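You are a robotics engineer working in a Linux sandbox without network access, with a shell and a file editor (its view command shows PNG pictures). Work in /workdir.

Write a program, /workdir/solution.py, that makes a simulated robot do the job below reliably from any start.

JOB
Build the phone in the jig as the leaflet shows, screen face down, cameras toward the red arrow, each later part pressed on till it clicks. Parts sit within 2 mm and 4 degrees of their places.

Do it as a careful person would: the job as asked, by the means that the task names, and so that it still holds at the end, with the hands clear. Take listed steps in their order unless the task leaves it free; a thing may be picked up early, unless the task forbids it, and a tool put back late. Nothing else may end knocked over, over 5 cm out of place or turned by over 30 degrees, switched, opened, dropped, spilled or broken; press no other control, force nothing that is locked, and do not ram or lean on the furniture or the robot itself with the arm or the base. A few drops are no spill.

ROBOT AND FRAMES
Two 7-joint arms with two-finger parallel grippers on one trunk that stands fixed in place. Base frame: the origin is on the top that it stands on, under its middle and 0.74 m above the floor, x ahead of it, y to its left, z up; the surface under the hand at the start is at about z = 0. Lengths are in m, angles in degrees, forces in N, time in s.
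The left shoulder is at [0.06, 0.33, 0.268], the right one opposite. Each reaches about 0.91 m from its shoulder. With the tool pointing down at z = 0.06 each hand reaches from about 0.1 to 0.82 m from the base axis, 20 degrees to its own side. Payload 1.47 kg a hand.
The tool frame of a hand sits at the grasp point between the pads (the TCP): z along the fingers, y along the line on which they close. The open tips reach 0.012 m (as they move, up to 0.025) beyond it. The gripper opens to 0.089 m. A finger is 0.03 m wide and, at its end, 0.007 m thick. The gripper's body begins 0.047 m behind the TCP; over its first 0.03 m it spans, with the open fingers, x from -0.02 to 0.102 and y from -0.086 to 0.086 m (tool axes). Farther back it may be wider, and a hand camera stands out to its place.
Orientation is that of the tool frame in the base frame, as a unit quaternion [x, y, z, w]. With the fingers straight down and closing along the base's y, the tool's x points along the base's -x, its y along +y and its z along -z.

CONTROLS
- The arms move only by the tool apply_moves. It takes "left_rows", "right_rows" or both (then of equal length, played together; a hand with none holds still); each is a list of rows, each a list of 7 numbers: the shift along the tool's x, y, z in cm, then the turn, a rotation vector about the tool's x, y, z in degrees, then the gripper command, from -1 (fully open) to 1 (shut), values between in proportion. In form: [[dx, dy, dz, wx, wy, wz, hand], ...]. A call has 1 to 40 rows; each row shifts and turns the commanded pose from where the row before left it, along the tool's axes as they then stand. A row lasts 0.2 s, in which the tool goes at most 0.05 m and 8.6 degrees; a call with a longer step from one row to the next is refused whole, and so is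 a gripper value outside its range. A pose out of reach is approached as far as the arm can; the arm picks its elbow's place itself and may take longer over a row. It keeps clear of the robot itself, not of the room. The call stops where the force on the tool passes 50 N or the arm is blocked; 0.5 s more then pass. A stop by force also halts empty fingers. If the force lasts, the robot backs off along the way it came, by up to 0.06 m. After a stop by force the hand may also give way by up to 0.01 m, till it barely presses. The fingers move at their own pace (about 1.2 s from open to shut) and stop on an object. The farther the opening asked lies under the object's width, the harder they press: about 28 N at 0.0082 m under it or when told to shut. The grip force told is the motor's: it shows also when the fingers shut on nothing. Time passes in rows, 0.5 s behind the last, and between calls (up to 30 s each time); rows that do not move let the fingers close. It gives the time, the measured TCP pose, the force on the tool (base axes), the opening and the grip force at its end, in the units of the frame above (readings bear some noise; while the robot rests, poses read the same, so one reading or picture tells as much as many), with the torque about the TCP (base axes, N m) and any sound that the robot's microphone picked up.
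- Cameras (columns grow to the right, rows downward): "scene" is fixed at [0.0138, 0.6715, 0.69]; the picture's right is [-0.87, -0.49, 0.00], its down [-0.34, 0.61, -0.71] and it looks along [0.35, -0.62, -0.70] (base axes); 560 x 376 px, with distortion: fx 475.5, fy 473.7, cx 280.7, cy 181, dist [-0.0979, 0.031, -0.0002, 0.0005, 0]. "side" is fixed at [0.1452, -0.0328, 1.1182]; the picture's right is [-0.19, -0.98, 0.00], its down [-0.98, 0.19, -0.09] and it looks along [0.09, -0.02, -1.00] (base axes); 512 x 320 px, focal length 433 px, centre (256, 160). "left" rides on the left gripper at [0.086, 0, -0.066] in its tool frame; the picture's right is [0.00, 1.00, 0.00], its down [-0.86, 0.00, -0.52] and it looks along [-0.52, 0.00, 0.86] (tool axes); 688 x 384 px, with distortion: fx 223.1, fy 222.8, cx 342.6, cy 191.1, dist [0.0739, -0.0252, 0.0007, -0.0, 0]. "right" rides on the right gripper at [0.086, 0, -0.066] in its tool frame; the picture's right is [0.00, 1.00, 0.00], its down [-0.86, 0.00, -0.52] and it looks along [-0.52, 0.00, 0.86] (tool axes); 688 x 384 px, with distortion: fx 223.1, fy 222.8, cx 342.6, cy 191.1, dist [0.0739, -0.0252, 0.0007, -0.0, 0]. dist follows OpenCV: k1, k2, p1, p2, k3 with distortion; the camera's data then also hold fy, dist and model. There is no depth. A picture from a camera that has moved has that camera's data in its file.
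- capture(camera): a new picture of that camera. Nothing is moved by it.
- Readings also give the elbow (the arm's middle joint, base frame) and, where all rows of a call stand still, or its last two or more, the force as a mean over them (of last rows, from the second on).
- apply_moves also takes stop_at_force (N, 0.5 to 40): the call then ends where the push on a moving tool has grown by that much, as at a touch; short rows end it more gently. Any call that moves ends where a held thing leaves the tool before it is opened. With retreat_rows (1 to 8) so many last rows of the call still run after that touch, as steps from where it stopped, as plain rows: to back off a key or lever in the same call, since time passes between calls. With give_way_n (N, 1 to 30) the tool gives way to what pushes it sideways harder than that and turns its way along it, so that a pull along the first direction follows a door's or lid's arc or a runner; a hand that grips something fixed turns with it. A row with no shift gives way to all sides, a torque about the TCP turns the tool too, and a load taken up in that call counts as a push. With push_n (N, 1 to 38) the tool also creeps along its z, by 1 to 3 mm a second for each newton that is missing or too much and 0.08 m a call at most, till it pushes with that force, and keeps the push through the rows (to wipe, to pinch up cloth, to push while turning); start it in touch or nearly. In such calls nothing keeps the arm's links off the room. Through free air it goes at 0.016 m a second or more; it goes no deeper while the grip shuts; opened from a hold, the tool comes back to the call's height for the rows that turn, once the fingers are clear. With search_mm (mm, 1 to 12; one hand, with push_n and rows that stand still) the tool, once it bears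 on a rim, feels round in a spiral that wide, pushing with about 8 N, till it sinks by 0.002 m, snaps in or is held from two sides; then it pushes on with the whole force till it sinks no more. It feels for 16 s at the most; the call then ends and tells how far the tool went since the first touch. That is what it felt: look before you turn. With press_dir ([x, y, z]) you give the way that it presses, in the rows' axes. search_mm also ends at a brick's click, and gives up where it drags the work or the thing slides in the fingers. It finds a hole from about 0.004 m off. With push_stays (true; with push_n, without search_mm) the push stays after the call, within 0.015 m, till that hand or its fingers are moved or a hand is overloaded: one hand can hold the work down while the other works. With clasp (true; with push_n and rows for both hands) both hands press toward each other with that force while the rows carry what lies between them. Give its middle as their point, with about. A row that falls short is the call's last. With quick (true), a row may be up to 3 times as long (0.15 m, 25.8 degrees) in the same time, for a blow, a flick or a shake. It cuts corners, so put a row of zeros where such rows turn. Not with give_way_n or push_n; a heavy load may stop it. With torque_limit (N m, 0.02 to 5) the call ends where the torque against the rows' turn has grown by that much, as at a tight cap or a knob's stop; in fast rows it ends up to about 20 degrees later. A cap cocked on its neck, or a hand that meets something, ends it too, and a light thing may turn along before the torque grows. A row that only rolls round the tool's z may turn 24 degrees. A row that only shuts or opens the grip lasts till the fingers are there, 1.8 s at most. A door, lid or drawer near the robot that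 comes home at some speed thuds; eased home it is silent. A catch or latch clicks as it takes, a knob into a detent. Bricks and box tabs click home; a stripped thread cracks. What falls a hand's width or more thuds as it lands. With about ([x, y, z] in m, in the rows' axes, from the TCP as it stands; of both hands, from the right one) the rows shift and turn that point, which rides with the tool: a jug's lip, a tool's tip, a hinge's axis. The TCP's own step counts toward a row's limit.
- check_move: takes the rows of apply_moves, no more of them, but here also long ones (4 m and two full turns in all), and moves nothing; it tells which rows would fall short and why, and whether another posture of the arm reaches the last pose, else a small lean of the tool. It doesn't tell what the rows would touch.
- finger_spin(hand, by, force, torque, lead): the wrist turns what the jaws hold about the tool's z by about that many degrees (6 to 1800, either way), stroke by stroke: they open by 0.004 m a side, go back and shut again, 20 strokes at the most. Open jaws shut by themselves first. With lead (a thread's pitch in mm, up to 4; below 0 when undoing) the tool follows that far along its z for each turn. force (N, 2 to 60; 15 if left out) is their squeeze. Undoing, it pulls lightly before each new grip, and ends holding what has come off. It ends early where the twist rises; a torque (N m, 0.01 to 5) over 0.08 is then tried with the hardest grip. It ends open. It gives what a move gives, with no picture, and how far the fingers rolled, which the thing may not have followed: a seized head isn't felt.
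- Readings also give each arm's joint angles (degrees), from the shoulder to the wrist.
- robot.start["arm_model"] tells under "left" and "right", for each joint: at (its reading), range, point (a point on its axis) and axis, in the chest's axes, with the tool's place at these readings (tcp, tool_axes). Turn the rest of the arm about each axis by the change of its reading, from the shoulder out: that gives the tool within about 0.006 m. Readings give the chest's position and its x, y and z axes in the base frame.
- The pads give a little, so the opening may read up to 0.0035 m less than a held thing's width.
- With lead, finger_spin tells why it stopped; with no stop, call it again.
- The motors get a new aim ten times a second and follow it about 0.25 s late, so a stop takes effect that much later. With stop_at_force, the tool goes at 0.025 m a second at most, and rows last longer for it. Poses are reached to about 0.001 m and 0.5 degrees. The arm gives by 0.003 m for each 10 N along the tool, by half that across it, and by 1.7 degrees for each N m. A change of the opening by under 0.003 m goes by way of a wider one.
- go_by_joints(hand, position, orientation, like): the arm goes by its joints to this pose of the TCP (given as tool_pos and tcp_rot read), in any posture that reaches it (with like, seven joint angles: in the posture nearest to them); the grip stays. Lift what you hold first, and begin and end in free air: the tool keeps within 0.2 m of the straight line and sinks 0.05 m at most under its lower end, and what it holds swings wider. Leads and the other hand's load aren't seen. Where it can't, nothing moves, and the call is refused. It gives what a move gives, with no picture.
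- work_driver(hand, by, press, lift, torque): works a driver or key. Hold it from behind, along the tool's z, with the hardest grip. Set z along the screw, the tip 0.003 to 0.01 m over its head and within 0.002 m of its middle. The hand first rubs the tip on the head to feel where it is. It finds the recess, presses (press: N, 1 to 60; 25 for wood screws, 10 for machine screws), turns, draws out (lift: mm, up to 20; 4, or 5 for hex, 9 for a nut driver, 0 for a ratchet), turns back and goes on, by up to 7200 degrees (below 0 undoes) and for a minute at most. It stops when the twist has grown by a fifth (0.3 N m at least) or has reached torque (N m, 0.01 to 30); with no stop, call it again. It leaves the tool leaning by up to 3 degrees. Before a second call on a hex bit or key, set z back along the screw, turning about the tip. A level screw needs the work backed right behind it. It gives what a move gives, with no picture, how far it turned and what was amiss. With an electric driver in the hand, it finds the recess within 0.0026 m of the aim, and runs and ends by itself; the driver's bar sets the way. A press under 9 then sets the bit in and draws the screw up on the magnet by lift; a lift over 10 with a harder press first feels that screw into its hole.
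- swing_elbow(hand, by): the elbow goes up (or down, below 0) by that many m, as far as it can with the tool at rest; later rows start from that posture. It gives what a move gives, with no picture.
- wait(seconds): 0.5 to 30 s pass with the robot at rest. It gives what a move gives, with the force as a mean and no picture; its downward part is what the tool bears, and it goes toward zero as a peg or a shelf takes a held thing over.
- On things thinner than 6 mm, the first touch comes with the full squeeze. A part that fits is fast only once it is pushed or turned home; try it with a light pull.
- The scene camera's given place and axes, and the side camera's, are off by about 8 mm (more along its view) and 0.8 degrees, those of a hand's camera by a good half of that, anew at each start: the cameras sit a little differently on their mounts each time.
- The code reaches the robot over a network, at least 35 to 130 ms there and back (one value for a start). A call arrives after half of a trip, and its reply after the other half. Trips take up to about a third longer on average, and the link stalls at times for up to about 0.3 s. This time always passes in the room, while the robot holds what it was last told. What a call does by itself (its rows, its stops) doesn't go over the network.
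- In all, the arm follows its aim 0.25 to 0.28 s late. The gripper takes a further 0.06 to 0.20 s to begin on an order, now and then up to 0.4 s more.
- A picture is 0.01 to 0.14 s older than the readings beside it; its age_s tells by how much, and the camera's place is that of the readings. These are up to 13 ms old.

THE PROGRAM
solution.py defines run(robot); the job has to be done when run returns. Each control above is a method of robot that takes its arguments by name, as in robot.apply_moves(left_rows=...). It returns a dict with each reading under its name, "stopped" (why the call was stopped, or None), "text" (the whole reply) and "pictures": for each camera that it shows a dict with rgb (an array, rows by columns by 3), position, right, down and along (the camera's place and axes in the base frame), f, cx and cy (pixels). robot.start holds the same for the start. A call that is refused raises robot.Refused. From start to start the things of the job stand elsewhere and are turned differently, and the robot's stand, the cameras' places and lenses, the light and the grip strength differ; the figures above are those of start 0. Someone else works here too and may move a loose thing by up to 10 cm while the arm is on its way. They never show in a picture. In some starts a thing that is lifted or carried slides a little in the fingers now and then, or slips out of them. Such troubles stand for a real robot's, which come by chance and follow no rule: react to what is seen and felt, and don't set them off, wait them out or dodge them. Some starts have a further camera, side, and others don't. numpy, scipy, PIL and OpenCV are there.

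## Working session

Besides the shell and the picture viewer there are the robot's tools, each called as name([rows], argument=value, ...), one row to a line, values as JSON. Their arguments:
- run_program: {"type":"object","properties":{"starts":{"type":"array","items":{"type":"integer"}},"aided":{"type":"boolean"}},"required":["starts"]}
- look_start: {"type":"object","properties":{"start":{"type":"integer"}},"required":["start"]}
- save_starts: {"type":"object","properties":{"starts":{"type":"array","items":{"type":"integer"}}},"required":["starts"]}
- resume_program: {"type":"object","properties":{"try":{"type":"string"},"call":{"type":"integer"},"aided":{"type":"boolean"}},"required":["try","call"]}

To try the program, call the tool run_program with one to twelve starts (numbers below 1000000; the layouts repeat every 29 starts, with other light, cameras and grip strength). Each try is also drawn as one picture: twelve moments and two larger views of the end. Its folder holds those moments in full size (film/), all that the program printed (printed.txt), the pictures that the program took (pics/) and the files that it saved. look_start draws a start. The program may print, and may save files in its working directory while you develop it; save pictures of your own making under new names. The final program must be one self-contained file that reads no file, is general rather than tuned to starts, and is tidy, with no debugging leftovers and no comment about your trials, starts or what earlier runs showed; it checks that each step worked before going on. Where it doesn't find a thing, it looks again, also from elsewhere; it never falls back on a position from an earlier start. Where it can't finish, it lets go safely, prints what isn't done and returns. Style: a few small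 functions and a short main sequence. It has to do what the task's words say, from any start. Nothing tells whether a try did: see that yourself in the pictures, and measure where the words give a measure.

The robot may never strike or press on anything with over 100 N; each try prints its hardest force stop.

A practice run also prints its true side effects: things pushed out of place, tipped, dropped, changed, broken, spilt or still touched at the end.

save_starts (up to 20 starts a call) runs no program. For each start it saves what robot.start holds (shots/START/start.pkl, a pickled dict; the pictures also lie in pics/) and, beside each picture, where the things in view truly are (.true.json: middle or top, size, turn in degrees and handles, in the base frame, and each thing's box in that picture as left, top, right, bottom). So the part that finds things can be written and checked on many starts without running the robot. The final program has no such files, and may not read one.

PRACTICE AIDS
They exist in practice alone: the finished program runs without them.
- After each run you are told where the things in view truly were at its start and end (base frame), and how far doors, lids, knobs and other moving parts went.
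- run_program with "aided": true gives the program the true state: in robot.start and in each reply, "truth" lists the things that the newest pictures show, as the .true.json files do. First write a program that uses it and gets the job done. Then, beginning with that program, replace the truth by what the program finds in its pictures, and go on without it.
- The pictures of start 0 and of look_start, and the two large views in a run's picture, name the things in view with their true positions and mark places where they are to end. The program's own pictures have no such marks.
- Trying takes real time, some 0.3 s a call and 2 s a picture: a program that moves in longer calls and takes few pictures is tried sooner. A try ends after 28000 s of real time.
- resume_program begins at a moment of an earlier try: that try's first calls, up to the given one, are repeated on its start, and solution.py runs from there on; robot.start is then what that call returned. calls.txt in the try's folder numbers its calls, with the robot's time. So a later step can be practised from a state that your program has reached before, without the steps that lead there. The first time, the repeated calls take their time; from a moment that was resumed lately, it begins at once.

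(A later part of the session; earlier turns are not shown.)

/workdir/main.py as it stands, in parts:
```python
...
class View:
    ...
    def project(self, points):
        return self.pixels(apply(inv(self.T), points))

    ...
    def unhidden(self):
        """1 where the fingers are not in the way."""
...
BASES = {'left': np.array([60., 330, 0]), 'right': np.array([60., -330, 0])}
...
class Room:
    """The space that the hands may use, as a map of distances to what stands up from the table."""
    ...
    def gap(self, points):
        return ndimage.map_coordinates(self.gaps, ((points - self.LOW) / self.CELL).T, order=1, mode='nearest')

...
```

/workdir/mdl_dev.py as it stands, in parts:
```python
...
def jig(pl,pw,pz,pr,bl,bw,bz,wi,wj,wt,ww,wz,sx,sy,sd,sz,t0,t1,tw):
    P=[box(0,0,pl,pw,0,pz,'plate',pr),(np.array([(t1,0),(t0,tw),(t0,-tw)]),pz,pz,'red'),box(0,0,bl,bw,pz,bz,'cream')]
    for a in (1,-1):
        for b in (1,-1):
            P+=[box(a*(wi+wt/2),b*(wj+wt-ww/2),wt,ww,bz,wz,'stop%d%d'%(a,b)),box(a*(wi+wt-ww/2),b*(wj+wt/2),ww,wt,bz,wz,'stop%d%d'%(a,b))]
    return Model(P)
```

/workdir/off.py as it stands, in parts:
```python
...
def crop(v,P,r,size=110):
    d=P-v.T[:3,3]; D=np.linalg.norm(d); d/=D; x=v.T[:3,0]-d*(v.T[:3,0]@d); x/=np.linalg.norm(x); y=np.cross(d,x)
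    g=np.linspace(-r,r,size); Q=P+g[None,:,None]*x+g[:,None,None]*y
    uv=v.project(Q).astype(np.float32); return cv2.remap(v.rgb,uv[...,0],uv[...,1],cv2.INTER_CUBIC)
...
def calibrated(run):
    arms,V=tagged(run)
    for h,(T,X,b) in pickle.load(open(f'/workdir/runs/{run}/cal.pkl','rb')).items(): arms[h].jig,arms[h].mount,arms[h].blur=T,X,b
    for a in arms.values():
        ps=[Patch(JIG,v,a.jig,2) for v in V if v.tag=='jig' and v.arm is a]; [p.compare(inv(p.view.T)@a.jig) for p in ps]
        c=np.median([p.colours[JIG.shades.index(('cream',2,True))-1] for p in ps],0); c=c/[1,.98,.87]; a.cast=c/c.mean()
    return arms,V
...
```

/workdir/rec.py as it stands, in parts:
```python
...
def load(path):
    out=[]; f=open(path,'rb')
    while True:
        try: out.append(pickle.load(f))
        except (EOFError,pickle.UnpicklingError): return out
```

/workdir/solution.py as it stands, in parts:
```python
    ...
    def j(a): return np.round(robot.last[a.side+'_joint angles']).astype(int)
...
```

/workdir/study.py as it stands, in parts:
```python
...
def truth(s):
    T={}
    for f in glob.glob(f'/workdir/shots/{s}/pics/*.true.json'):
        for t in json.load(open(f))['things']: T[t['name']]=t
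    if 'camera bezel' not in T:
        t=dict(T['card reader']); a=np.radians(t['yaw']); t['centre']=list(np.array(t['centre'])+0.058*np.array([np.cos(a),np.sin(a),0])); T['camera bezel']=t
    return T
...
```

```bash
cd /workdir; for r in 010 011 012 014 015 016; do echo "=== $r"; tail -n +3 runs/${r}_start13/solution.py | cut -c1-330 | head -22; cut -c1-200 runs/${r}_start13/printed.txt | head -24; done
```

```text
=== 010
def run(robot):
    J,X=pickle.load(open('/workdir/cal13.pkl','rb'))
    A=Arm(robot,'right'); O=Arm(robot,'left'); O.go(tool(360,560,400,20),quiet=True)
    A.go(tool(300,-200,150,-83),quiet=True)
    G=pick(A,pose(269,-166,13,-83)@pose(.55,-.1),58,-1.3,tag='screen'); place(A,J@pose(0,0,14),G,58,tag='screen')
    G=pick(A,pose(358,-155,13,-83),55,-2.6,tag='chassis'); place(A,J@pose(0,0,16.6),G,55,tag='chassis')
    press(A,J@pose(5,0,18),[4,8,12,16,22,30])
screen shut at [ 269.  -166.2   33.2] e [ 0.03  0.36 -0.23] F [-0.1 -0.1  0.5] M [0.0, -0.01, 0.01] w 58.2 f 17  
screen touch at [313.3  30.1  36.8] e [0.19 0.36 4.6 ] F [-0.1  0.  -0.9] M [-0.02, -0.02, -0.01] w 58.2 f 16 STOP 
   off [0.19 0.36 2.6 ]
open at [313.3  30.1  36.8] e [0.19 0.36 0.  ] F [-0.1 -0.1  0.4] M [-0.01, 0.02, 0.01] w 62.4 f 0  
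chassis shut at [ 358.6 -154.8   31.5] e [ 0.6  0.2 -1.2] F [0.5 0.6 0.4] M [-0.02, -0.02, -0.01] w 54.7 f 14  
chassis touch at [313.4  29.5  38.9] e [-0.25 -0.02  5.8 ] F [-0.2 -0.5 -0.3] M [0.0, 0.0, -0.01] w 54.7 f 14 STOP 
   off [-0.25 -0.02  3.8 ]
open at [313.   29.9  38.6] e [-0.65  0.38 -0.3 ] F [ 0.4  0.5 -0.6] M [-0.03, 0.03, 0.01] w 58.9 f 0  
 touch at [312.3  25.4  43.3] e [-0.73  1.01  3.54] F [0.4 0.9 2. ] M [0.05, -0.02, 0.0] w 0.0 f 22 STOP 
   off [-0.73  1.01  0.54]
push4 at [312.2  25.4  42.1] e [-0.83  1.01 -1.2 ] F [-1.9  0.1  3.1] M [0.03, 0.03, 0.01] w 0.0 f 22  ['heard: snap']
push8 at [312.4  25.5  41.9] e [-0.63  1.11  1.24] F [-2.1 -1.   7.7] M [0.02, 0.05, 0.05] w 0.0 f 22  
push12 at [312.4  25.5  41.9] e [-0.63  1.11  2.88] F [-3.  -3.3 11.8] M [-0.06, 0.07, 0.03] w 0.0 f 22  
push16 at [312.4  25.6  41.8] e [-0.63  1.21  4.22] F [-4.6 -4.2 14.4] M [-0.07, 0.1, 0.01] w 0.0 f 22  
push22 at [312.4  25.6  41.7] e [-0.63  1.21  5.66] F [-5.9 -7.  22.2] M [-0.1, 0.16, 0.02] w 0.0 f 22  
push30 at [312.4  25.6  41.6] e [-0.63  1.21  7.82] F [ -8.3 -10.9  31.4] M [-0.17, 0.19, 0.03] w 0.0 f 22  
=== 011
def run(robot):
    J,X=pickle.load(open('/workdir/cal13.pkl','rb'))
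    A=Arm(robot,'right'); A.grip(88,quiet=True)
    for x,y,yaw,pitch in ((50,0,0,0),(110,0,0,-15),(0,50,90,0),(-50,0,179,0),(-110,0,179,-15),(0,50,90,0),(50,0,0,0)):
        if y: y=-y*1.0; yaw=-90; 
        A.go(J@tool(x,y if not y else -30,62,-yaw if yaw==179 else yaw,pitch),quiet=True); A.shot('chassis')
    # earpiece: closing along its x
    G=pick(A,pose(216,-20,0,-89),8,0.5,yaw=90,tag='ear',sq=4); place(A,J@pose(-52.8,0,17.7),G,8,[3,6],tag='ear',opening=3)
    press(A,J@pose(-52.8,0,21.7),[4,8,12,16],yaw=90)
    G=pick(A,pose(379,-23,0,-110),18,0.8,yaw=90,tag='loud',sq=4); place(A,J@pose(47.6,17.2,17.7),G,18,[],tag='loud',opening=3)
    press(A,J@pose(47.6,17.2,22.7),[4,8,12,16],yaw=90)
ear shut at [214.7 -20.4  25.6] e [-1.3  -0.4  -0.17] F [0.2 0.  0.7] M [-0.02, 0.0, 0.01] w 7.8 f 12  
ear touch at [310.8  82.   45.1] e [-0.95  0.18  3.8 ] F [ 1.  -0.9  0.4] M [0.01, -0.02, -0.02] w 7.8 f 12 STOP 
   off [-0.95  0.18  1.8 ]
push3 at [309.9  82.2  45.1] e [-1.85  0.38  0.  ] F [-0.2  0.4  3.3] M [0.02, 0.03, 0.01] w 7.8 f 12  
push6 at [310.8  83.2  44.7] e [-0.95  1.38  0.68] F [ 0.2 -0.7  7.2] M [0.01, 0.01, 0.01] w 7.8 f 12  
open at [309.2  81.7  44.4] e [-2.55 -0.12 -0.3 ] F [ 1.  -0.3  1.8] M [0.01, -0.04, -0.03] w 11.0 f 0  
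 touch at [311.8  82.6  46.8] e [-1.26  0.41  3.34] F [0.3 0.  1.4] M [0.01, -0.02, 0.01] w 0.1 f 22 STOP ['heard: snap']
   off [-1.26  0.41  0.34]
push4 at [312.   83.   46.6] e [-1.06  0.81 -0.2 ] F [-1.5 -0.3  5.2] M [-0.03, 0.01, 0.0] w 0.1 f 22  
push8 at [312.1  83.3  45.9] e [-0.96  1.11  0.74] F [-0.7 -2.3  8.3] M [-0.01, -0.03, 0.02] w 0.1 f 22  ['heard: pop']
loud shut at [378.4 -27.8  30.8] e [-0.6 -4.8  4.5] F [ -7.1 -13.3  23.3] M [-0.49, 0.59, 0.19] w 16.6 f 8  
loud touch at [329.4 -23.5  45.2] e [-1.89 -0.57 -1.3 ] F [0.3 0.3 0.1] M [-0.02, 0.01, 0.0] w 14.0 f 0  
   off [-1.89 -0.57 -3.3 ]
open at [329.5 -23.5  45.3] e [-1.79 -0.57 -1.2 ] F [ 0.2 -0.8 -0.2] M [0.01, 0.0, -0.01] w 20.7 f 0  ['heard: snap']
 touch at [328.7 -18.6  44.1] e [-1.51 -0.38 -0.36] F [0.5 0.5 0. ] M [-0.02, -0.06, 0.02] w 0.0 f 22 STOP 
   off [-1.51 -0.38 -3.36]
push4 at [328.8 -18.5  44. ] e [-1.41 -0.28 -0.1 ] F [-0.4 -0.9  3.5] M [-0.02, 0.03, 0.03] w 0.0 f 22  
push8 at [328.9 -18.4  43.9] e [-1.31 -0.18  1.34] F [-2.  -2.5  8.3] M [-0.08, 0.09, 0.04] w 0.0 f 22  
push12 at [328.9 -18.4  43.9] e [-1.31 -0.18  2.88] F [-3.8 -4.4 12.1] M [-0.09, 0.07, 0.01] w 0.0 f 22  
push16 at [328.9 -18.4  43.9] e [-1.31 -0.18  4.32] F [-3.4 -4.8 15.2] M [-0.13, 0.15, 0.04] w 0.0 f 22  
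=== 012
def run(robot):
    J,X=pickle.load(open('/workdir/cal13.pkl','rb'))
    A=Arm(robot,'right'); N=['chassis','ear']; tell(A,N)
    def pr(P,forces,yaw):
        T=P@tool(0,0,tip(0),yaw); A.grip(0,quiet=True); A.go(up(T,25),up(T,5),quiet=True)
        A.go(up(T,-3),step=1,stop_at_force=1.5,tag='touch')
        for f in forces: A.call([[0,0,0,0,0,0,A.g]]*5,push_n=f,tag='push%g'%f)
        A.go(up(T,25),step=15,tag='up'); A.grip(70,quiet=True); r=robot.wait(seconds=5); print([l for l in r['text'].split('\n') if 'heard' in l]); tell(A,N)
    pr(J@pose(-52.8,0,21.7),[2,3,4,5,6,7,8,10,13],90)
    pr(J@pose(0,0,17.7),[3,6,10],90)
    pr(J@pose(-52.8,0,21.7),[4,8,12,20],90)
    pr(J@pose(48,0,19.2),[4,8,12,20],90)
      T phone chassis [313.  30.  18.] -90.0 0 [0.017, 0.02]
      T earpiece [313.  83.  21.] 90.0 0 [0.019, 0.024]
touch at [314.   82.5  46.9] e [0.94 0.31 3.44] F [-0.5  0.5 -0.5] M [0.01, -0.05, -0.01] w 0.0 f 23 STOP ['heard: snap']
push2 at [313.3  82.7  46.6] e [ 0.24  0.51 -0.3 ] F [-0.2  0.1  2.9] M [0.0, 0.02, -0.01] w 0.0 f 22  
push3 at [313.3  82.8  46.5] e [0.24 0.61 0.62] F [-0.6 -0.3  3.8] M [0.0, 0.01, 0.01] w 0.0 f 22  
push4 at [313.4  83.   46.4] e [0.34 0.81 0.98] F [-1.7 -1.5  5.9] M [-0.04, 0.01, 0.02] w 0.0 f 22  
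push5 at [313.5  83.2  46.4] e [0.44 1.01 1.44] F [-0.2 -0.2  5.3] M [0.0, 0.0, -0.05] w 0.0 f 22  
push6 at [313.7  83.2  46.5] e [0.64 1.01 1.9 ] F [-1.1  0.4  5.1] M [0.01, 0.03, 0.04] w 0.0 f 22  
push7 at [313.8  83.2  46.4] e [0.74 1.01 2.06] F [-0.7 -1.   6. ] M [-0.04, 0.01, 0.01] w 0.0 f 22  
push8 at [314.1  83.4  45.9] e [1.04 1.21 2.02] F [-0.5  0.2  8. ] M [0.01, 0.03, -0.02] w 0.0 f 22  ['heard: pop']
push10 at [314.3  84.   46.1] e [1.24 1.81 3.08] F [-0.1 -1.9 11.5] M [-0.02, 0.04, -0.02] w 0.0 f 22  
push13 at [314.7  84.8  46. ] e [1.64 2.61 3.5 ] F [-0.2 -1.7 13. ] M [0.0, 0.02, 0.02] w 0.0 f 22  
up at [313.4  81.9  69.3] e [ 0.34 -0.29 -2.16] F [0.2 0.  0.6] M [0.03, -0.02, 0.0] w 0.0 f 22  
[]
      T phone chassis [314.  31.  18.] -90.0 0 [0.017, 0.02]
      T earpiece [314.  84.  20.] 90.0 0 [0.018, 0.022]
touch at [314.   29.8  42.2] e [0.97 0.41 2.74] F [-0.4 -0.4  0.2] M [-0.04, 0.02, -0.01] w 0.4 f 22 STOP ['heard: snap']
push3 at [314.   29.8  42.1] e [ 0.97  0.41 -0.1 ] F [-0.8 -0.6  3.5] M [-0.04, 0.01, 0.02] w 0.4 f 21  
push6 at [314.   29.8  42. ] e [0.97 0.41 0.98] F [-1.1 -2.   6.1] M [0.0, 0.09, 0.01] w 0.4 f 22  
push10 at [314.   29.9  41.9] e [0.97 0.51 2.06] F [-2.  -3.2  8.3] M [-0.09, 0.08, -0.01] w 0.4 f 22  
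up at [314.5  28.7  68.8] e [ 1.47 -0.69  1.34] F [ 0.1  0.3 -0.7] M [-0.04, -0.02, 0.03] w 0.4 f 17  
[]
      T phone chassis [313.  30.  18.] -90.0 0 [0.017, 0.02]
      T earpiece [313.  83.  20.] 90.0 0 [0.018, 0.022]
=== 014
def run(robot):
    A=Arm(robot,'left'); A.go(tool(330,140,150,0),quiet=True); A.grip(17,quiet=True)
    P=pose(316,140,0,-4); w=11
    A.go(P@tool(-40,0,30,0),quiet=True); A.go(P@tool(-40,0,20,0),step=1,stop_at_force=1.5,quiet=True); A.call([[0,0,0,0,0,0,A.g]]*4,push_n=3,quiet=True); print('table',A.T[2,3]-tip(17)+.3); A.go(P@tool(-40,0,50,0),quiet=True)
    for pitch in (0,-30,-50):
      for p in (0.4,1.0,1.5,2.0,2.5,3.0):
        G=corner(P,w,p,0,pitch); A.go(up(G,15),quiet=True); A.go(G,step=5,tail=1,quiet=True); z=A.T[2,3]-G[2,3]+p
        A.grip(w-5,quiet=True); a=(A.w,A.f,A.F[2],A.T[2,3]-G[2,3]+p); A.go(up(G,8),step=4,quiet=True); b=(A.w,A.f); A.shot('%d %.1f'%(pitch,z))
        print(pitch,'p %.1f'%z,np.array(a),np.array(b)); A.go(up(G,0.2),step=4,quiet=True); A.grip(17,quiet=True); A.go(up(G,15),quiet=True)
        if b[1]<5: break
table 0.3022727742318409
0 p 1.2 [ 5.2   0.1  -0.7   1.21] [5.2 0.1]
-30 p 0.1 [6.7  0.1  0.6  0.07] [6.7 0.1]
-50 p 2.3 [ 5.1   0.   -0.3   1.28] [5.1 0.1]
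=== 015
def run(robot):
    A=Arm(robot,'left'); A.go(tool(330,140,150,0),quiet=True); A.grip(17,quiet=True)
    Z=[[0,0,0,0,0,0,A.g]]
    def e(T): return ' '.join('%4.1f'%v for v in A.T[:3,3]-T[:3,3])
    for T in (tool(330,100,60,0),tool(300,30,60,90,-30)):
        A.go(up(T,20),quiet=True); A.go(T,quiet=True); o=[e(T)]
        for i in range(7): A.call(Z,quiet=True); o.append(e(T))
        print('still1',' | '.join(o)); o=[]
        for i in range(5): A.call(Z*8,quiet=True); o.append(e(T))
        print('still8',' | '.join(o)); o=[]
        for i in range(3): A.read(robot.wait(seconds=1)); o.append(e(T))
        print('wait',' | '.join(o))
        for step in (10,2,0.5):
            o=[]
            for i in range(5): A.go(up(T,10),quiet=True); A.go(T,step=step,quiet=True); o.append(e(T))
            print('step',step,' | '.join(o))
        o=[]
        for i in range(8): A.go(up(A.aim,-0.3),quiet=True); o.append(e(T))
        print('creep',' | '.join(o))
        o=[]
        for i in range(8): A.go(pose(0.3)@A.aim,quiet=True); o.append(e(T))
        print('creepx',' | '.join(o))
still1  0.5  0.1  0.9 |  0.4  0.2  0.8 |  0.5  0.1  0.9 |  0.5  0.1  0.9 |  0.5  0.1  0.9 |  0.5  0.1  0.9 |  0.5  0.1  0.9 |  0.5  0.1  0.9
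still8  0.5  0.1  0.9 |  0.5  0.1  0.9 |  0.5  0.1  0.9 |  0.5  0.1  0.9 |  0.5  0.1  0.9
wait  0.5  0.1  0.9 |  0.5  0.1  0.9 |  0.5  0.1  0.9
step 10 -0.1  0.5  1.0 |  0.4  0.2  0.5 | -0.3  0.6  0.6 | -0.3  0.7  0.6 | -0.2  0.7  1.0
step 2 -0.5  1.0  0.0 | -0.7  0.1 -0.2 |  0.4  0.8 -0.4 | -0.2 -1.1 -0.4 |  0.4  0.3 -0.3
step 0.5 -0.6  0.2 -0.1 |  0.1 -0.2  0.7 | -0.7  0.8  0.0 | -0.1 -0.5  0.1 | -0.3 -0.7  0.3
creep -0.2 -0.7  0.4 |  0.0 -0.5 -1.0 |  0.0 -0.5 -1.0 | -0.1 -0.5 -1.8 | -0.1 -0.5 -1.7 |  1.1 -0.2 -1.9 |  0.9 -0.2 -1.9 | -0.2 -0.4 -1.7
creepx -0.1 -0.4 -1.6 |  1.0 -0.2 -2.0 |  0.8  0.9 -3.1 |  0.8  0.7 -2.9 |  1.2 -0.3 -2.9 |  1.1 -0.2 -2.9 |  2.1  0.0 -2.7 |  2.1  0.0 -2.7
still1  0.8 -0.5 -0.3 |  0.6 -0.2 -0.2 |  0.7 -0.2 -0.2 |  0.7 -0.2 -0.2 |  0.7 -0.2 -0.2 |  0.6 -0.2 -0.2 |  0.6 -0.2 -0.2 |  0.7 -0.2 -0.2
still8  0.7 -0.2 -0.2 |  0.6 -0.2 -0.2 |  0.6 -0.2 -0.2 |  0.7 -0.2 -0.2 |  0.6 -0.2 -0.2
wait  0.6 -0.2 -0.2 |  0.7 -0.2 -0.2 |  0.6 -0.2 -0.2
step 10  0.4  0.1 -0.9 |  0.9 -0.5 -0.3 | -0.1 -0.5 -0.1 | -0.7  0.1 -0.4 | -1.1  1.0  0.1
step 2  0.0  0.2 -0.1 | -0.4 -0.4  0.1 |  0.1  0.4  0.5 | -0.3  0.3  0.5 | -0.5  0.6  0.0
step 0.5 -0.3  1.4  1.5 | -0.2  3.8  0.7 | -0.5  4.2  0.9 | -0.1  5.0  1.4 | -0.2  6.3  1.5
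creep -0.3  6.3  1.4 | -0.3  6.3  0.5 | -1.4  5.8  0.5 | -1.3  5.9  0.5 | -0.3  6.3 -0.8 | -0.3  6.2 -0.7 | -0.3  6.3 -0.7 | -0.2  6.1 -1.7
creepx -0.1  6.1 -1.6 | -0.2  6.1 -1.7 |  0.6  6.0 -1.8 |  0.7  6.0 -1.6 |  1.7  6.3 -1.6 |  1.7  6.3 -1.6 |  1.7  6.3 -1.6 |  1.7  6.3 -1.6
=== 016
def run(robot):
    A=Arm(robot,'left'); A.go(tool(330,140,150,0),quiet=True); A.grip(17,quiet=True)
    P=pose(316,140,0,-4); w=11
    A.go(P@tool(-40,0,30,0),quiet=True); A.go(P@tool(-40,0,20,0),step=1,stop_at_force=1.5,quiet=True); A.call([[0,0,0,0,0,0,A.g]]*4,push_n=3,quiet=True); b=A.T[2,3]-tip(17)+.3; print('table',b); A.go(P@tool(-40,0,50,0),quiet=True)
    A.bias[2]=-b; A.go(P@tool(25,0,50,0),quiet=True)
    for pitch in (0,-30,-50):
      for p in (0.4,1.0,1.4,1.8,2.2,2.6,3.0):
        Q=where(A,'zoom'); P=P if Q is None else Q@pose(0,0,0,90)
        G=corner(P,w,p,0,pitch); A.go(up(G,15),quiet=True); A.reach(G,step=4,tol=(.7,.7,.2),tag='  '); z=A.T[2,3]-G[2,3]+p
        A.grip(w-5,quiet=True); a=(A.w,A.f,A.F[2],A.T[2,3]-G[2,3]+p); A.go(up(A.aim,8),step=4,quiet=True); b=(A.w,A.f); A.shot('%d %.1f'%(pitch,z))
        print(pitch,'p %.1f'%z,np.array(a),np.array(b)); A.go(up(G,0.2),step=4,quiet=True); A.grip(17,quiet=True); A.go(up(G,15),quiet=True)
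        if b[1]<5: break
table -0.2977272257681605
   reach 3 [0.4  0.1  0.01] aim [ 0.63 -0.28 -2.37] [-0.    0.   -0.22]
0 p 0.4 [11.4  14.    0.6   0.41] [11.4 13.8]
   reach 4 [-0.1   0.2  -0.09] aim [-0.49 -0.4  -1.97] [-0.    0.   -0.22]
0 p 0.9 [11.   14.2   0.1   0.91] [11.  14.3]
   reach 3 [-0.2  -0.6   0.01] aim [-0.39 -1.02 -1.27] [0.   0.   0.06]
0 p 1.4 [11.1  14.5  -0.2   1.41] [11.1 14.8]
   reach 4 [-0.1   0.1  -0.19] aim [ 0.33 -0.35 -1.97] [0.   0.   0.06]
0 p 1.6 [10.9  14.7   0.7   1.61] [10.9 14.7]
   reach 7 [-0.4   0.   -0.59] aim [-0.17 -0.43 -1.97] [0.   0.   0.18]
0 p 1.6 [11.2  14.7  -0.1   1.51] [11.2 15.4]
   reach 1 [-0.5  -0.3   0.01] aim [-0.26  0.23 -0.87] [-0.    0.   -0.11]
0 p 2.6 [6.7  0.   2.6  4.21] [6.7 0. ]
   reach 2 [ 0.25 -0.3   0.17] aim [ 0.47  0.33 -1.48] [-0.22 -0.2  -0.06]
-30 p 0.6 [10.9  15.5  -0.2   0.57] [10.9 14.8]
   reach 7 [-0.75  0.1  -0.63] aim [-0.15 -0.97 -1.96] [-0.03  0.13  0.11]
-30 p 0.4 [11.   14.3   0.4   0.37] [11.  15.2]
   reach 7 [-0.45 -0.3   0.47] aim [-0.37 -0.97 -2.  ] [-0.03  0.13  0.11]
-30 p 1.9 [10.9  14.6  -0.5   1.97] [10.9 14.8]
   reach 4 [0.15 0.1  0.07] aim [-0.09 -0.27 -1.64] [-0.03  0.13  0.11]
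-30 p 1.9 [10.7  14.4   0.1   1.97] [10.7 14.5]
   reach 2 [-0.55 -0.2  -0.13] aim [-0.28 -0.77 -1.58] [-0.03  0.27  0.11]
-30 p 2.1 [10.9  15.   -0.5   2.07] [10.9 15.1]
   reach 7 [ 0.15  0.2  -0.43] aim [-0.2  -0.47 -1.91] [-0.03  0.27  0.11]
```

```bash
cd /workdir; tail -n +3 runs/018_start13/solution.py | cut -c1-330; cut -c1-330 runs/018_start13/printed.txt | head -30; tail -n +25 runs/012_start13/printed.txt | cut -c1-170; python - <<'EOF'
import json,glob,study
import collections
for s in (0,):
    T=study.truth(s)
    for n,t in T.items(): print(n,t['centre'],t['size'],t['yaw'],t['tilt'],t['foot_top_z'])
EOF
```

```text
def run(robot):
    J,X=pickle.load(open('/workdir/cal13.pkl','rb')); B=pose(-.14,.32); J=B@J
    A=Arm(robot,'right',(0,0,0)); A.grip(14,quiet=True)
    P=B@pose(215.5,-20.8,0,-88.5)
    G=corner(P,7.5,1.6,90,-30); A.go(up(G,60),up(G,15),quiet=True); A.reach(G,step=4,tag='g'); A.grip(2.5,tag='shut'); G=inv(P)@A.T; G=pose(-apply(G,[-15,0,25])[0])@G
    P=J@pose(-52.8,0,17.8); A.go(up(A.aim,40),quiet=True); A.go(up(P@G,30),quiet=True)
    for o in ((1.2,0.8),(-1,-1),(0,1.4),(-1.3,0)):
        T=P@pose(*o)@G; A.go(up(T,8),quiet=True); A.reach(up(T,3),tol=(.4,.4,1))
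        r=A.go(up(A.aim,-6),step=1,stop_at_force=1.5,quiet=True); print(o,(inv(P)@A.T@inv(G))[:3,3],heard(r)); t=r['time']
        r=A.call([[0,0,0,0,0,0,A.g]]*2,push_n=3,search_mm=2,press_dir=[float(v) for v in -A.T[2,:3]],quiet=True)
        print((inv(P)@A.T@inv(G))[:3,3],A.F,A.w,r['time']-t,[l for l in r['text'].split('\n') if not re.match('(left|right)(_| joints allow)|chest|time',l)])
        A.aim=A.T.copy(); r=A.go(up(A.aim,8),step=1,tag='pull'); A.shot()
        if A.f<5: break
g reach 7 [ 0.16  0.19 -0.71] aim [ 0.58 -0.31 -0.13] [-0.31  0.13  0.11]
shut at [215.  -20.3  30. ] e [-0.43  0.5  -0.57] F [ 0.2  0.6 -0.3] M [-0.01, -0.03, 0.01] w 8.1 f 23  
(1.2, 0.8) [0.22 1.1  1.6 ] 
[-0.18  0.5   0.7 ] [-0.6  1.2  0.9] 8.1 2.5 ['the right tool went since the first touch: [-0.0005, 0.0005, -0.0005]', 'heard: snap', 'stopped in row 2 (right hand): it sank and bears again, or is held from two sides; the commanded pose is now the measured one']
pull at [313.6  82.   56.5] e [ 0.36 -0.57  0.02] F [ 0.2 -0.3 -0.5] M [0.02, -0.03, -0.01] w 8.1 f 23  ['heard: pop']
(-1, -1) [-0.98 -0.94  1.2 ] 
[-1.13 -0.84  0.7 ] [-0.1  0.1  0.2] 8.1 1.5 ['the right tool went since the first touch: [0.0001, -0.0002, -0.0002]', 'heard: snap', 'stopped in row 2 (right hand): it sank and bears again, or is held from two sides; the commanded pose is now the measured one']
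pull at [311.2  83.7  55.9] e [-0.62  0.11 -0.58] F [-0.1  0.6  0. ] M [0.01, -0.01, 0.01] w 8.1 f 24  ['heard: pop']
(0, 1.4) [-0.4  0.3  0.7] snap
[-1.08  0.05  0.1 ] [ 0.4 -0.3  0.5] 8.1 11.100000000000009 ['the right tool went since the first touch: [-0.0005, 0.0008, 0.0]', 'stopped in row 2 (right hand): it sank and bears again, or is held from two sides; the commanded pose is now the measured one']
pull at [312.   83.9  55.9] e [-0.47  0.15  0.02] F [-0.2 -0.5 -1. ] M [0.06, 0.0, 0.01] w 8.1 f 24  
(-1.3, 0) [-1.58  0.49  2.9 ] 
[-0.38 -0.41 -0.1 ] [0.8 1.3 0.4] 9.2 6.5 ['the right tool went since the first touch: [-0.0007, -0.0011, -0.003]', 'stopped in row 2 (right hand): it sank and bears again, or is held from two sides; the commanded pose is now the measured one']
pull at [311.8  83.3  54.6] e [-0.29  0.53 -1.08] F [-0.4 -0.3 -0.5] M [0.03, -0.01, 0.07] w 9.2 f 18  
touch at [313.7  82.9  46.8] e [0.64 0.71 3.34] F [0.8 0.5 1.3] M [0.0, -0.01, 0.0] w 0.0 f 22 STOP 
push4 at [313.8  83.1  46.6] e [ 0.74  0.91 -0.2 ] F [-0.9  0.6  3.9] M [-0.01, 0.02, -0.06] w 0.0 f 22  
push8 at [314.3  83.7  46.1] e [1.24 1.51 0.94] F [-1.1 -2.3  9.5] M [0.01, 0.0, 0.0] w 0.0 f 22  ['heard: pop']
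push12 at [315.1  84.7  45.7] e [2.04 2.51 2.48] F [ 0.  -0.9 10.9] M [-0.03, 0.05, 0.01] w 0.0 f 22  
push20 at [315.4  84.9  45.7] e [2.34 2.71 4.32] F [-1.4 -5.2 18.7] M [-0.11, 0.05, 0.03] w 0.0 f 22  
up at [313.7  83.1  68.8] e [ 0.64  0.91 -2.66] F [ 0.5 -0.5 -0.7] M [0.01, -0.04, 0.03] w 0.0 f 22  
[]
      T phone chassis [314.  31.  18.] -90.0 0 [0.017, 0.02]
      T earpiece [314.  84.  20.] 90.0 0 [0.018, 0.022]
touch at [314.8 -19.1  44.2] e [ 1.79 -0.49  3.24] F [-0.5 -1.2  0.7] M [-0.02, 0.01, -0.03] w 0.1 f 22 STOP ['heard: snap']
push4 at [314.8 -19.   44.1] e [ 1.79 -0.39 -0.1 ] F [-0.7 -1.4  3. ] M [-0.03, 0.06, -0.01] w 0.1 f 22  
push8 at [314.8 -19.   44.1] e [ 1.79 -0.39  1.44] F [-2.5 -3.   5.7] M [-0.04, 0.04, -0.01] w 0.1 f 22  
push12 at [314.8 -18.9  44. ] e [ 1.79 -0.29  2.78] F [-3.4 -3.8 11.9] M [-0.1, 0.1, -0.03] w 0.1 f 22  
push20 at [314.8 -18.9  44. ] e [ 1.79 -0.29  4.32] F [-5.7 -6.2 18.7] M [-0.13, 0.16, -0.04] w 0.1 f 22  
up at [313.6 -18.3  71. ] e [0.59 0.31 2.04] F [-1.  -1.   0.3] M [-0.02, 0.01, -0.05] w 0.1 f 21  
[]
      T phone chassis [313.  30.  18.] -90.0 0 [0.017, 0.02]
      T earpiece [313.  83.  20.] 90.0 0 [0.018, 0.022]
touch screen [0.237, -0.226, 0.014] [0.124, 0.058, 0.003] -87.0 0 [0.013, 0.016]
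phone chassis [0.327, -0.222, 0.015] [0.121, 0.055, 0.003] -87.0 0 [0.013, 0.016]
headphone socket [0.233, 0.307, 0.016] [0.01, 0.008, 0.005] -93.0 0 [0.013, 0.018]
earpiece [0.229, -0.119, 0.002] [0.008, 0.013, 0.004] 47.0 180 [0.0, 0.004]
selfie camera [0.26, 0.175, 0.008] [0.008, 0.008, 0.005] 123.0 0 [0.006, 0.011]
port board [0.282, 0.188, 0.015] [0.02, 0.015, 0.005] -93.0 0 [0.013, 0.018]
loudspeaker [0.163, 0.158, 0.002] [0.018, 0.013, 0.005] -59.0 0 [0.0, 0.005]
vibration motor [0.387, -0.089, 0.002] [0.009, 0.009, 0.004] -126.0 0 [0.0, 0.004]
mainboard [0.242, -0.343, 0.015] [0.032, 0.048, 0.004] -87.0 0 [0.013, 0.017]
wide camera [0.19, 0.314, 0.002] [0.013, 0.013, 0.004] 151.0 0 [0.0, 0.004]
zoom camera [0.468, 0.3, 0.002] [0.011, 0.011, 0.004] -47.0 180 [0.0, 0.004]
chip shield [0.338, 0.185, 0.015] [0.027, 0.013, 0.003] -93.0 0 [0.013, 0.016]
card reader [0.4, 0.297, 0.015] [0.022, 0.011, 0.003] -93.0 0 [0.013, 0.016]
pouch battery [0.332, -0.339, 0.016] [0.046, 0.048, 0.006] -87.0 0 [0.013, 0.019]
board cover [0.296, -0.467, 0.004] [0.044, 0.053, 0.007] -166.0 0 [0.0, 0.007]
speaker cover [0.329, 0.018, 0.006] [0.019, 0.053, 0.006] -79.0 7 [0.0, 0.012]
camera bezel [np.float64(0.39696451453790926), np.float64(0.2390794869842347), np.float64(0.015)] [0.022, 0.011, 0.003] -93.0 0 [0.013, 0.016]
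```

View /workdir/start0/pics/000_scene.png

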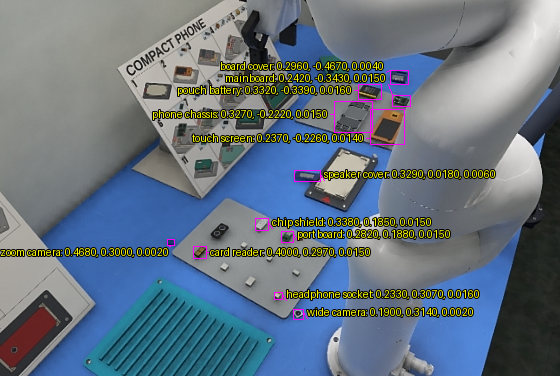

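```bash
cd /workdir; cat > s23b.py <<'EOF'
import pickle,numpy as np,collections,cv2
res=pickle.load(open('r23_0.pkl','rb'))+pickle.load(open('r23_1.pkl','rb'))
for f in (lambda r:r[2]/2+r[0]-r[3]/20, lambda r:r[2]*r[0]**.5/(1+r[3]/20)):
  by=collections.defaultdict(list)
  for run,m,n,rows in res: by[m].append((run,n,max(rows,key=f)))
  for m,rs in by.items():
    good=sorted([(r,b) for r,n,b in rs if n==m],key=lambda x:f(x[1])); bad=sorted([(r,b) for r,n,b in rs if not(b[4]==m and b[5]<5)],key=lambda x:-f(x[1]))
    S=lambda r,b:'%s:%d'%(r[9:],100*f(b))
    up=lambda b:b[6]<45
    print(m[:6],'G up',' '.join(S(*x) for x in [g for g in good if up(g[1])][:4]),'| G other',' '.join(S(*x) for x in good if not up(x[1])),'| B up',' '.join(S(*x)+(x[1][4][:4] if x[1][5]<12 else '') for x in [g for g in bad if up(g[1])][:3]),'| B other free',' '.join(S(*x) for x in [g for g in bad if not up(g[1]) and g[1][5]>12][:4]))
  print()
EOF
python s23b.py; cat > t24.py <<'EOF'
from off import *
ims=[]
for run,n in (('021_start3','earpiece'),('020_start19','vibration motor'),('021_start26','vibration motor'),('021_start2','wide camera'),('020_start6','loudspeaker'),('021_start3','selfie camera')):
    arms,V=calibrated(run); vs=[v for v in V if v.tag==n]; t=vs[-1].truth[n]; print(run,t['centre'],t['tilt'],t['yaw'],t['foot_top_z'])
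    ims.append(np.vstack([crop(v,np.array(t['centre'])*1000,22,200) for v in vs[:3]]))
cv2.imwrite('v/a.png',np.hstack(ims)[...,::-1])
for run in ('021_start16','021_start26'):
    arms,V=calibrated(run); print([v.truth['loudspeaker']['centre'] for v in V if v.tag in('survey','loudspeaker') and 'loudspeaker' in v.truth][-5:],arms['left'].jig[:3,3])
EOF
python t24.py
```

```text
selfie G up 24:61 19:72 20:74 28:76 | G other 7:102 | B up 24:5 | B other free 
earpie G up 26:99 28:100 7:101 1:102 | G other 3:70 18:109 0:116 6:119 | B up  | B other free 16:83 7:82 24:77 28:75
headph G up 28:91 24:100 16:103 20:106 | G other  | B up  | B other free 19:106 19:104 3:98 24:94
loudsp G up 6:79 18:99 0:99 19:99 | G other 14:104 | B up 28:44 19:44chip 24:30 | B other free 0:78 16:70 7:68 28:65
zoom c G up 3:74 19:83 2:88 6:89 | G other 0:88 | B up  | B other free 26:50 16:49 20:47 16:46
wide c G up 2:72 28:95 16:98 20:104 | G other 1:103 24:118 | B up 2:35came 28:31came 24:20earp | B other free 7:80 6:74 7:73 19:70
vibrat G up 24:66 3:79 28:81 19:86 | G other 26:56 | B up 18:74card 28:73card 18:68card | B other free 

selfie G up 24:44 1:49 20:49 28:49 | G other 7:67 | B up 24:21 | B other free 
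earpie G up 28:60 26:60 1:60 7:64 | G other 3:38 18:62 0:71 6:78 | B up 26:21wide | B other free 7:49 16:47 24:46 3:43
headph G up 28:55 24:64 16:65 20:68 | G other  | B up  | B other free 19:66 19:66 3:63 16:58
loudsp G up 6:50 2:62 28:64 18:64 | G other 14:69 | B up 19:33chip 28:29 | B other free 0:47 16:45 7:43 28:41
zoom c G up 3:44 2:53 19:55 20:57 | G other 0:54 | B up  | B other free 26:31 20:31 16:29 28:29
wide c G up 2:43 28:59 16:60 20:64 | G other 1:62 24:76 | B up 2:19came 28:18came | B other free 7:47 6:44 19:41 24:41
vibrat G up 24:43 28:46 19:49 3:50 | G other 26:35 | B up 18:38card 28:35card 18:35card | B other free 

021_start3 [0.325, 0.176, 0.012] 38 -38.0 [0.006, 0.018]
020_start19 [0.322, 0.299, 0.008] 0 39.0 [0.006, 0.01]
021_start26 [0.217, 0.329, 0.005] 90 119.0 [-0.002, 0.011]
021_start2 [0.118, 0.456, 0.005] 25 84.0 [0.0, 0.01]
020_start6 [0.271, 0.037, 0.012] 30 -66.0 [0.005, 0.019]
021_start3 [0.35, 0.19, 0.008] 0 -96.0 [0.006, 0.011]
[[0.363, 0.279, 0.008], [0.363, 0.279, 0.008], [0.363, 0.279, 0.008], [0.363, 0.279, 0.008], [0.363, 0.279, 0.008]] [313.01  30.1    0.8 ]
[[0.557, 0.264, 0.002], [0.557, 0.264, 0.002], [0.557, 0.264, 0.002], [0.557, 0.264, 0.002], [0.557, 0.264, 0.002]] [313.02  30.17  -0.2 ]
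```

View /workdir/v/a.png

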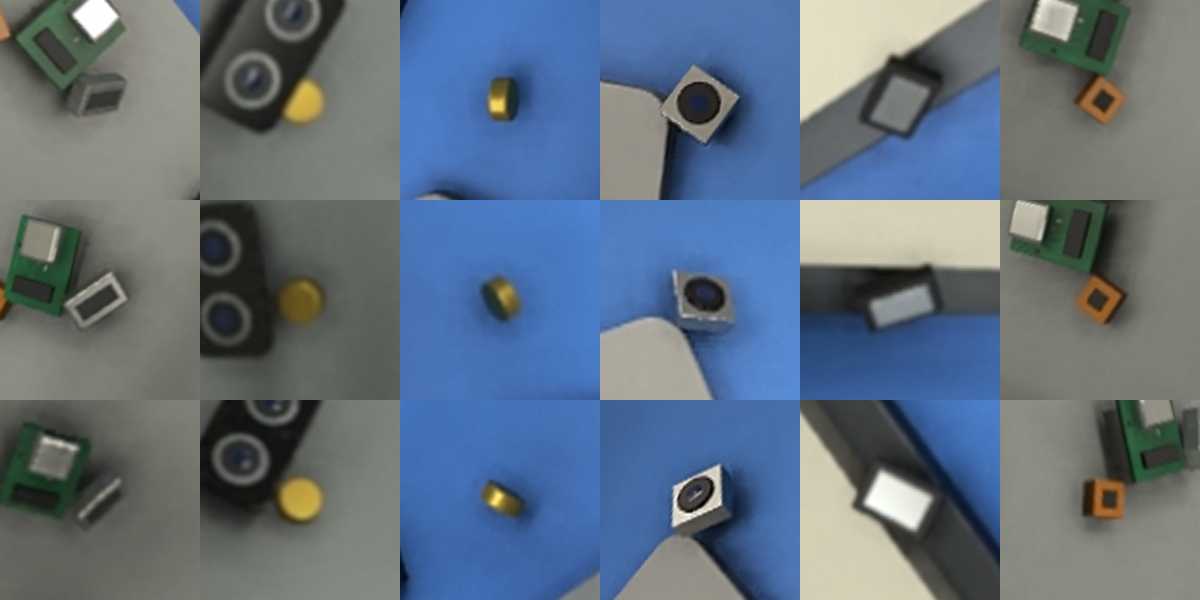

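```bash
cd /workdir; cat > t25.py <<'EOF'
from off import *
import study
P=np.array([t['centre'][:2] for s in range(29) for t in study.truth(s).values()],float)*1000
print(P.min(0),P.max(0),np.sort(np.min([norm(P-b[:2],axis=1) for b in BASES.values()],0))[-5:],np.sort(P[:,1])[[0,1,2,3,-4,-3,-2,-1]])
ims=[]
for run in ('021_start16','021_start26'):
    arms,V=calibrated(run); room=Room(arms['left'].jig[0,3]+110,[v for v in V if v.tag=='high'])
    im=np.zeros((290,160,3),np.uint8); X,Y=np.meshgrid(-100+np.arange(160)*5,-700+np.arange(290)[::-1]*5); G=np.stack([X,Y,X*0+5],-1)
    for v in V:
        if v.tag=='survey':
            uv=np.float32(v.project(G)); m=cv2.remap(v.unhidden(),uv,None,0)>0; im[m]=cv2.remap(v.rgb,uv,None,1)[m]
    im[room.gap((G+[0,0,45]).reshape(-1,3)).reshape(X.shape)<15,0]=255
    im=cv2.resize(im,None,fx=2.4,fy=2.4)
    for x,y in P: cv2.circle(im,(int((x+100)/5*2.4),int((745-y)/5*2.4)),1,(255,255,0),-1)
    ims.append(im)
cv2.imwrite('v/a.png',np.hstack(ims)[...,::-1])
import pickle
r=rec.load('runs/021_start16/rec.pkl'); print([(j['range']) for j in r[0][2]['arm_model']['left']['joints']] if 'joints' in r[0][2]['arm_model']['left'] else r[0][2]['arm_model']['left'])
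EOF
python t25.py
```

```text
[  33. -478.] [624. 575.] [534.   536.99 550.28 561.36 564.47] [-478. -467. -412. -399.  494.  529.  566.  575.]
{'at': [26.8, 4.19, 8.47, 113.55, -0.69, 62.31, -144.41], 'range': [[-175.0, 175.0], [-116.0, 118.0], [-175.0, 175.0], [-3.0, 181.0], [-175.0, 175.0], [-95.0, 178.0], [-175.0, 175.0]], 'point': [[0.06, 0.33, 0.0], [0.06, 0.33, 0.0], [0.0791, 0.3204, 0.2923], [0.1218, 0.2901, 0.2885], [0.3984, 0.0935, 0.1979], [0.3984, 0.0935, 0.1979], [0.4602, 0.0493, 0.1009]], 'axis': [[0.0, 0.0, -1.0], [0.4508, 0.8926, 0.0], [-0.0652, 0.0329, -0.9973], [0.5771, 0.8166, -0.0108], [-0.7203, 0.5151, 0.4647], [0.5817, 0.8134, 0.0], [0.0, 0.0, 1.0]], 'slides': [False, False, False, False, False, False, False], 'tcp': [0.4602, 0.0493, -0.0489], 'tool_axes': [[-1.0, -0.0004, 0.0], [-0.0004, 1.0, 0.0], [0.0, 0.0, -1.0]]}
```

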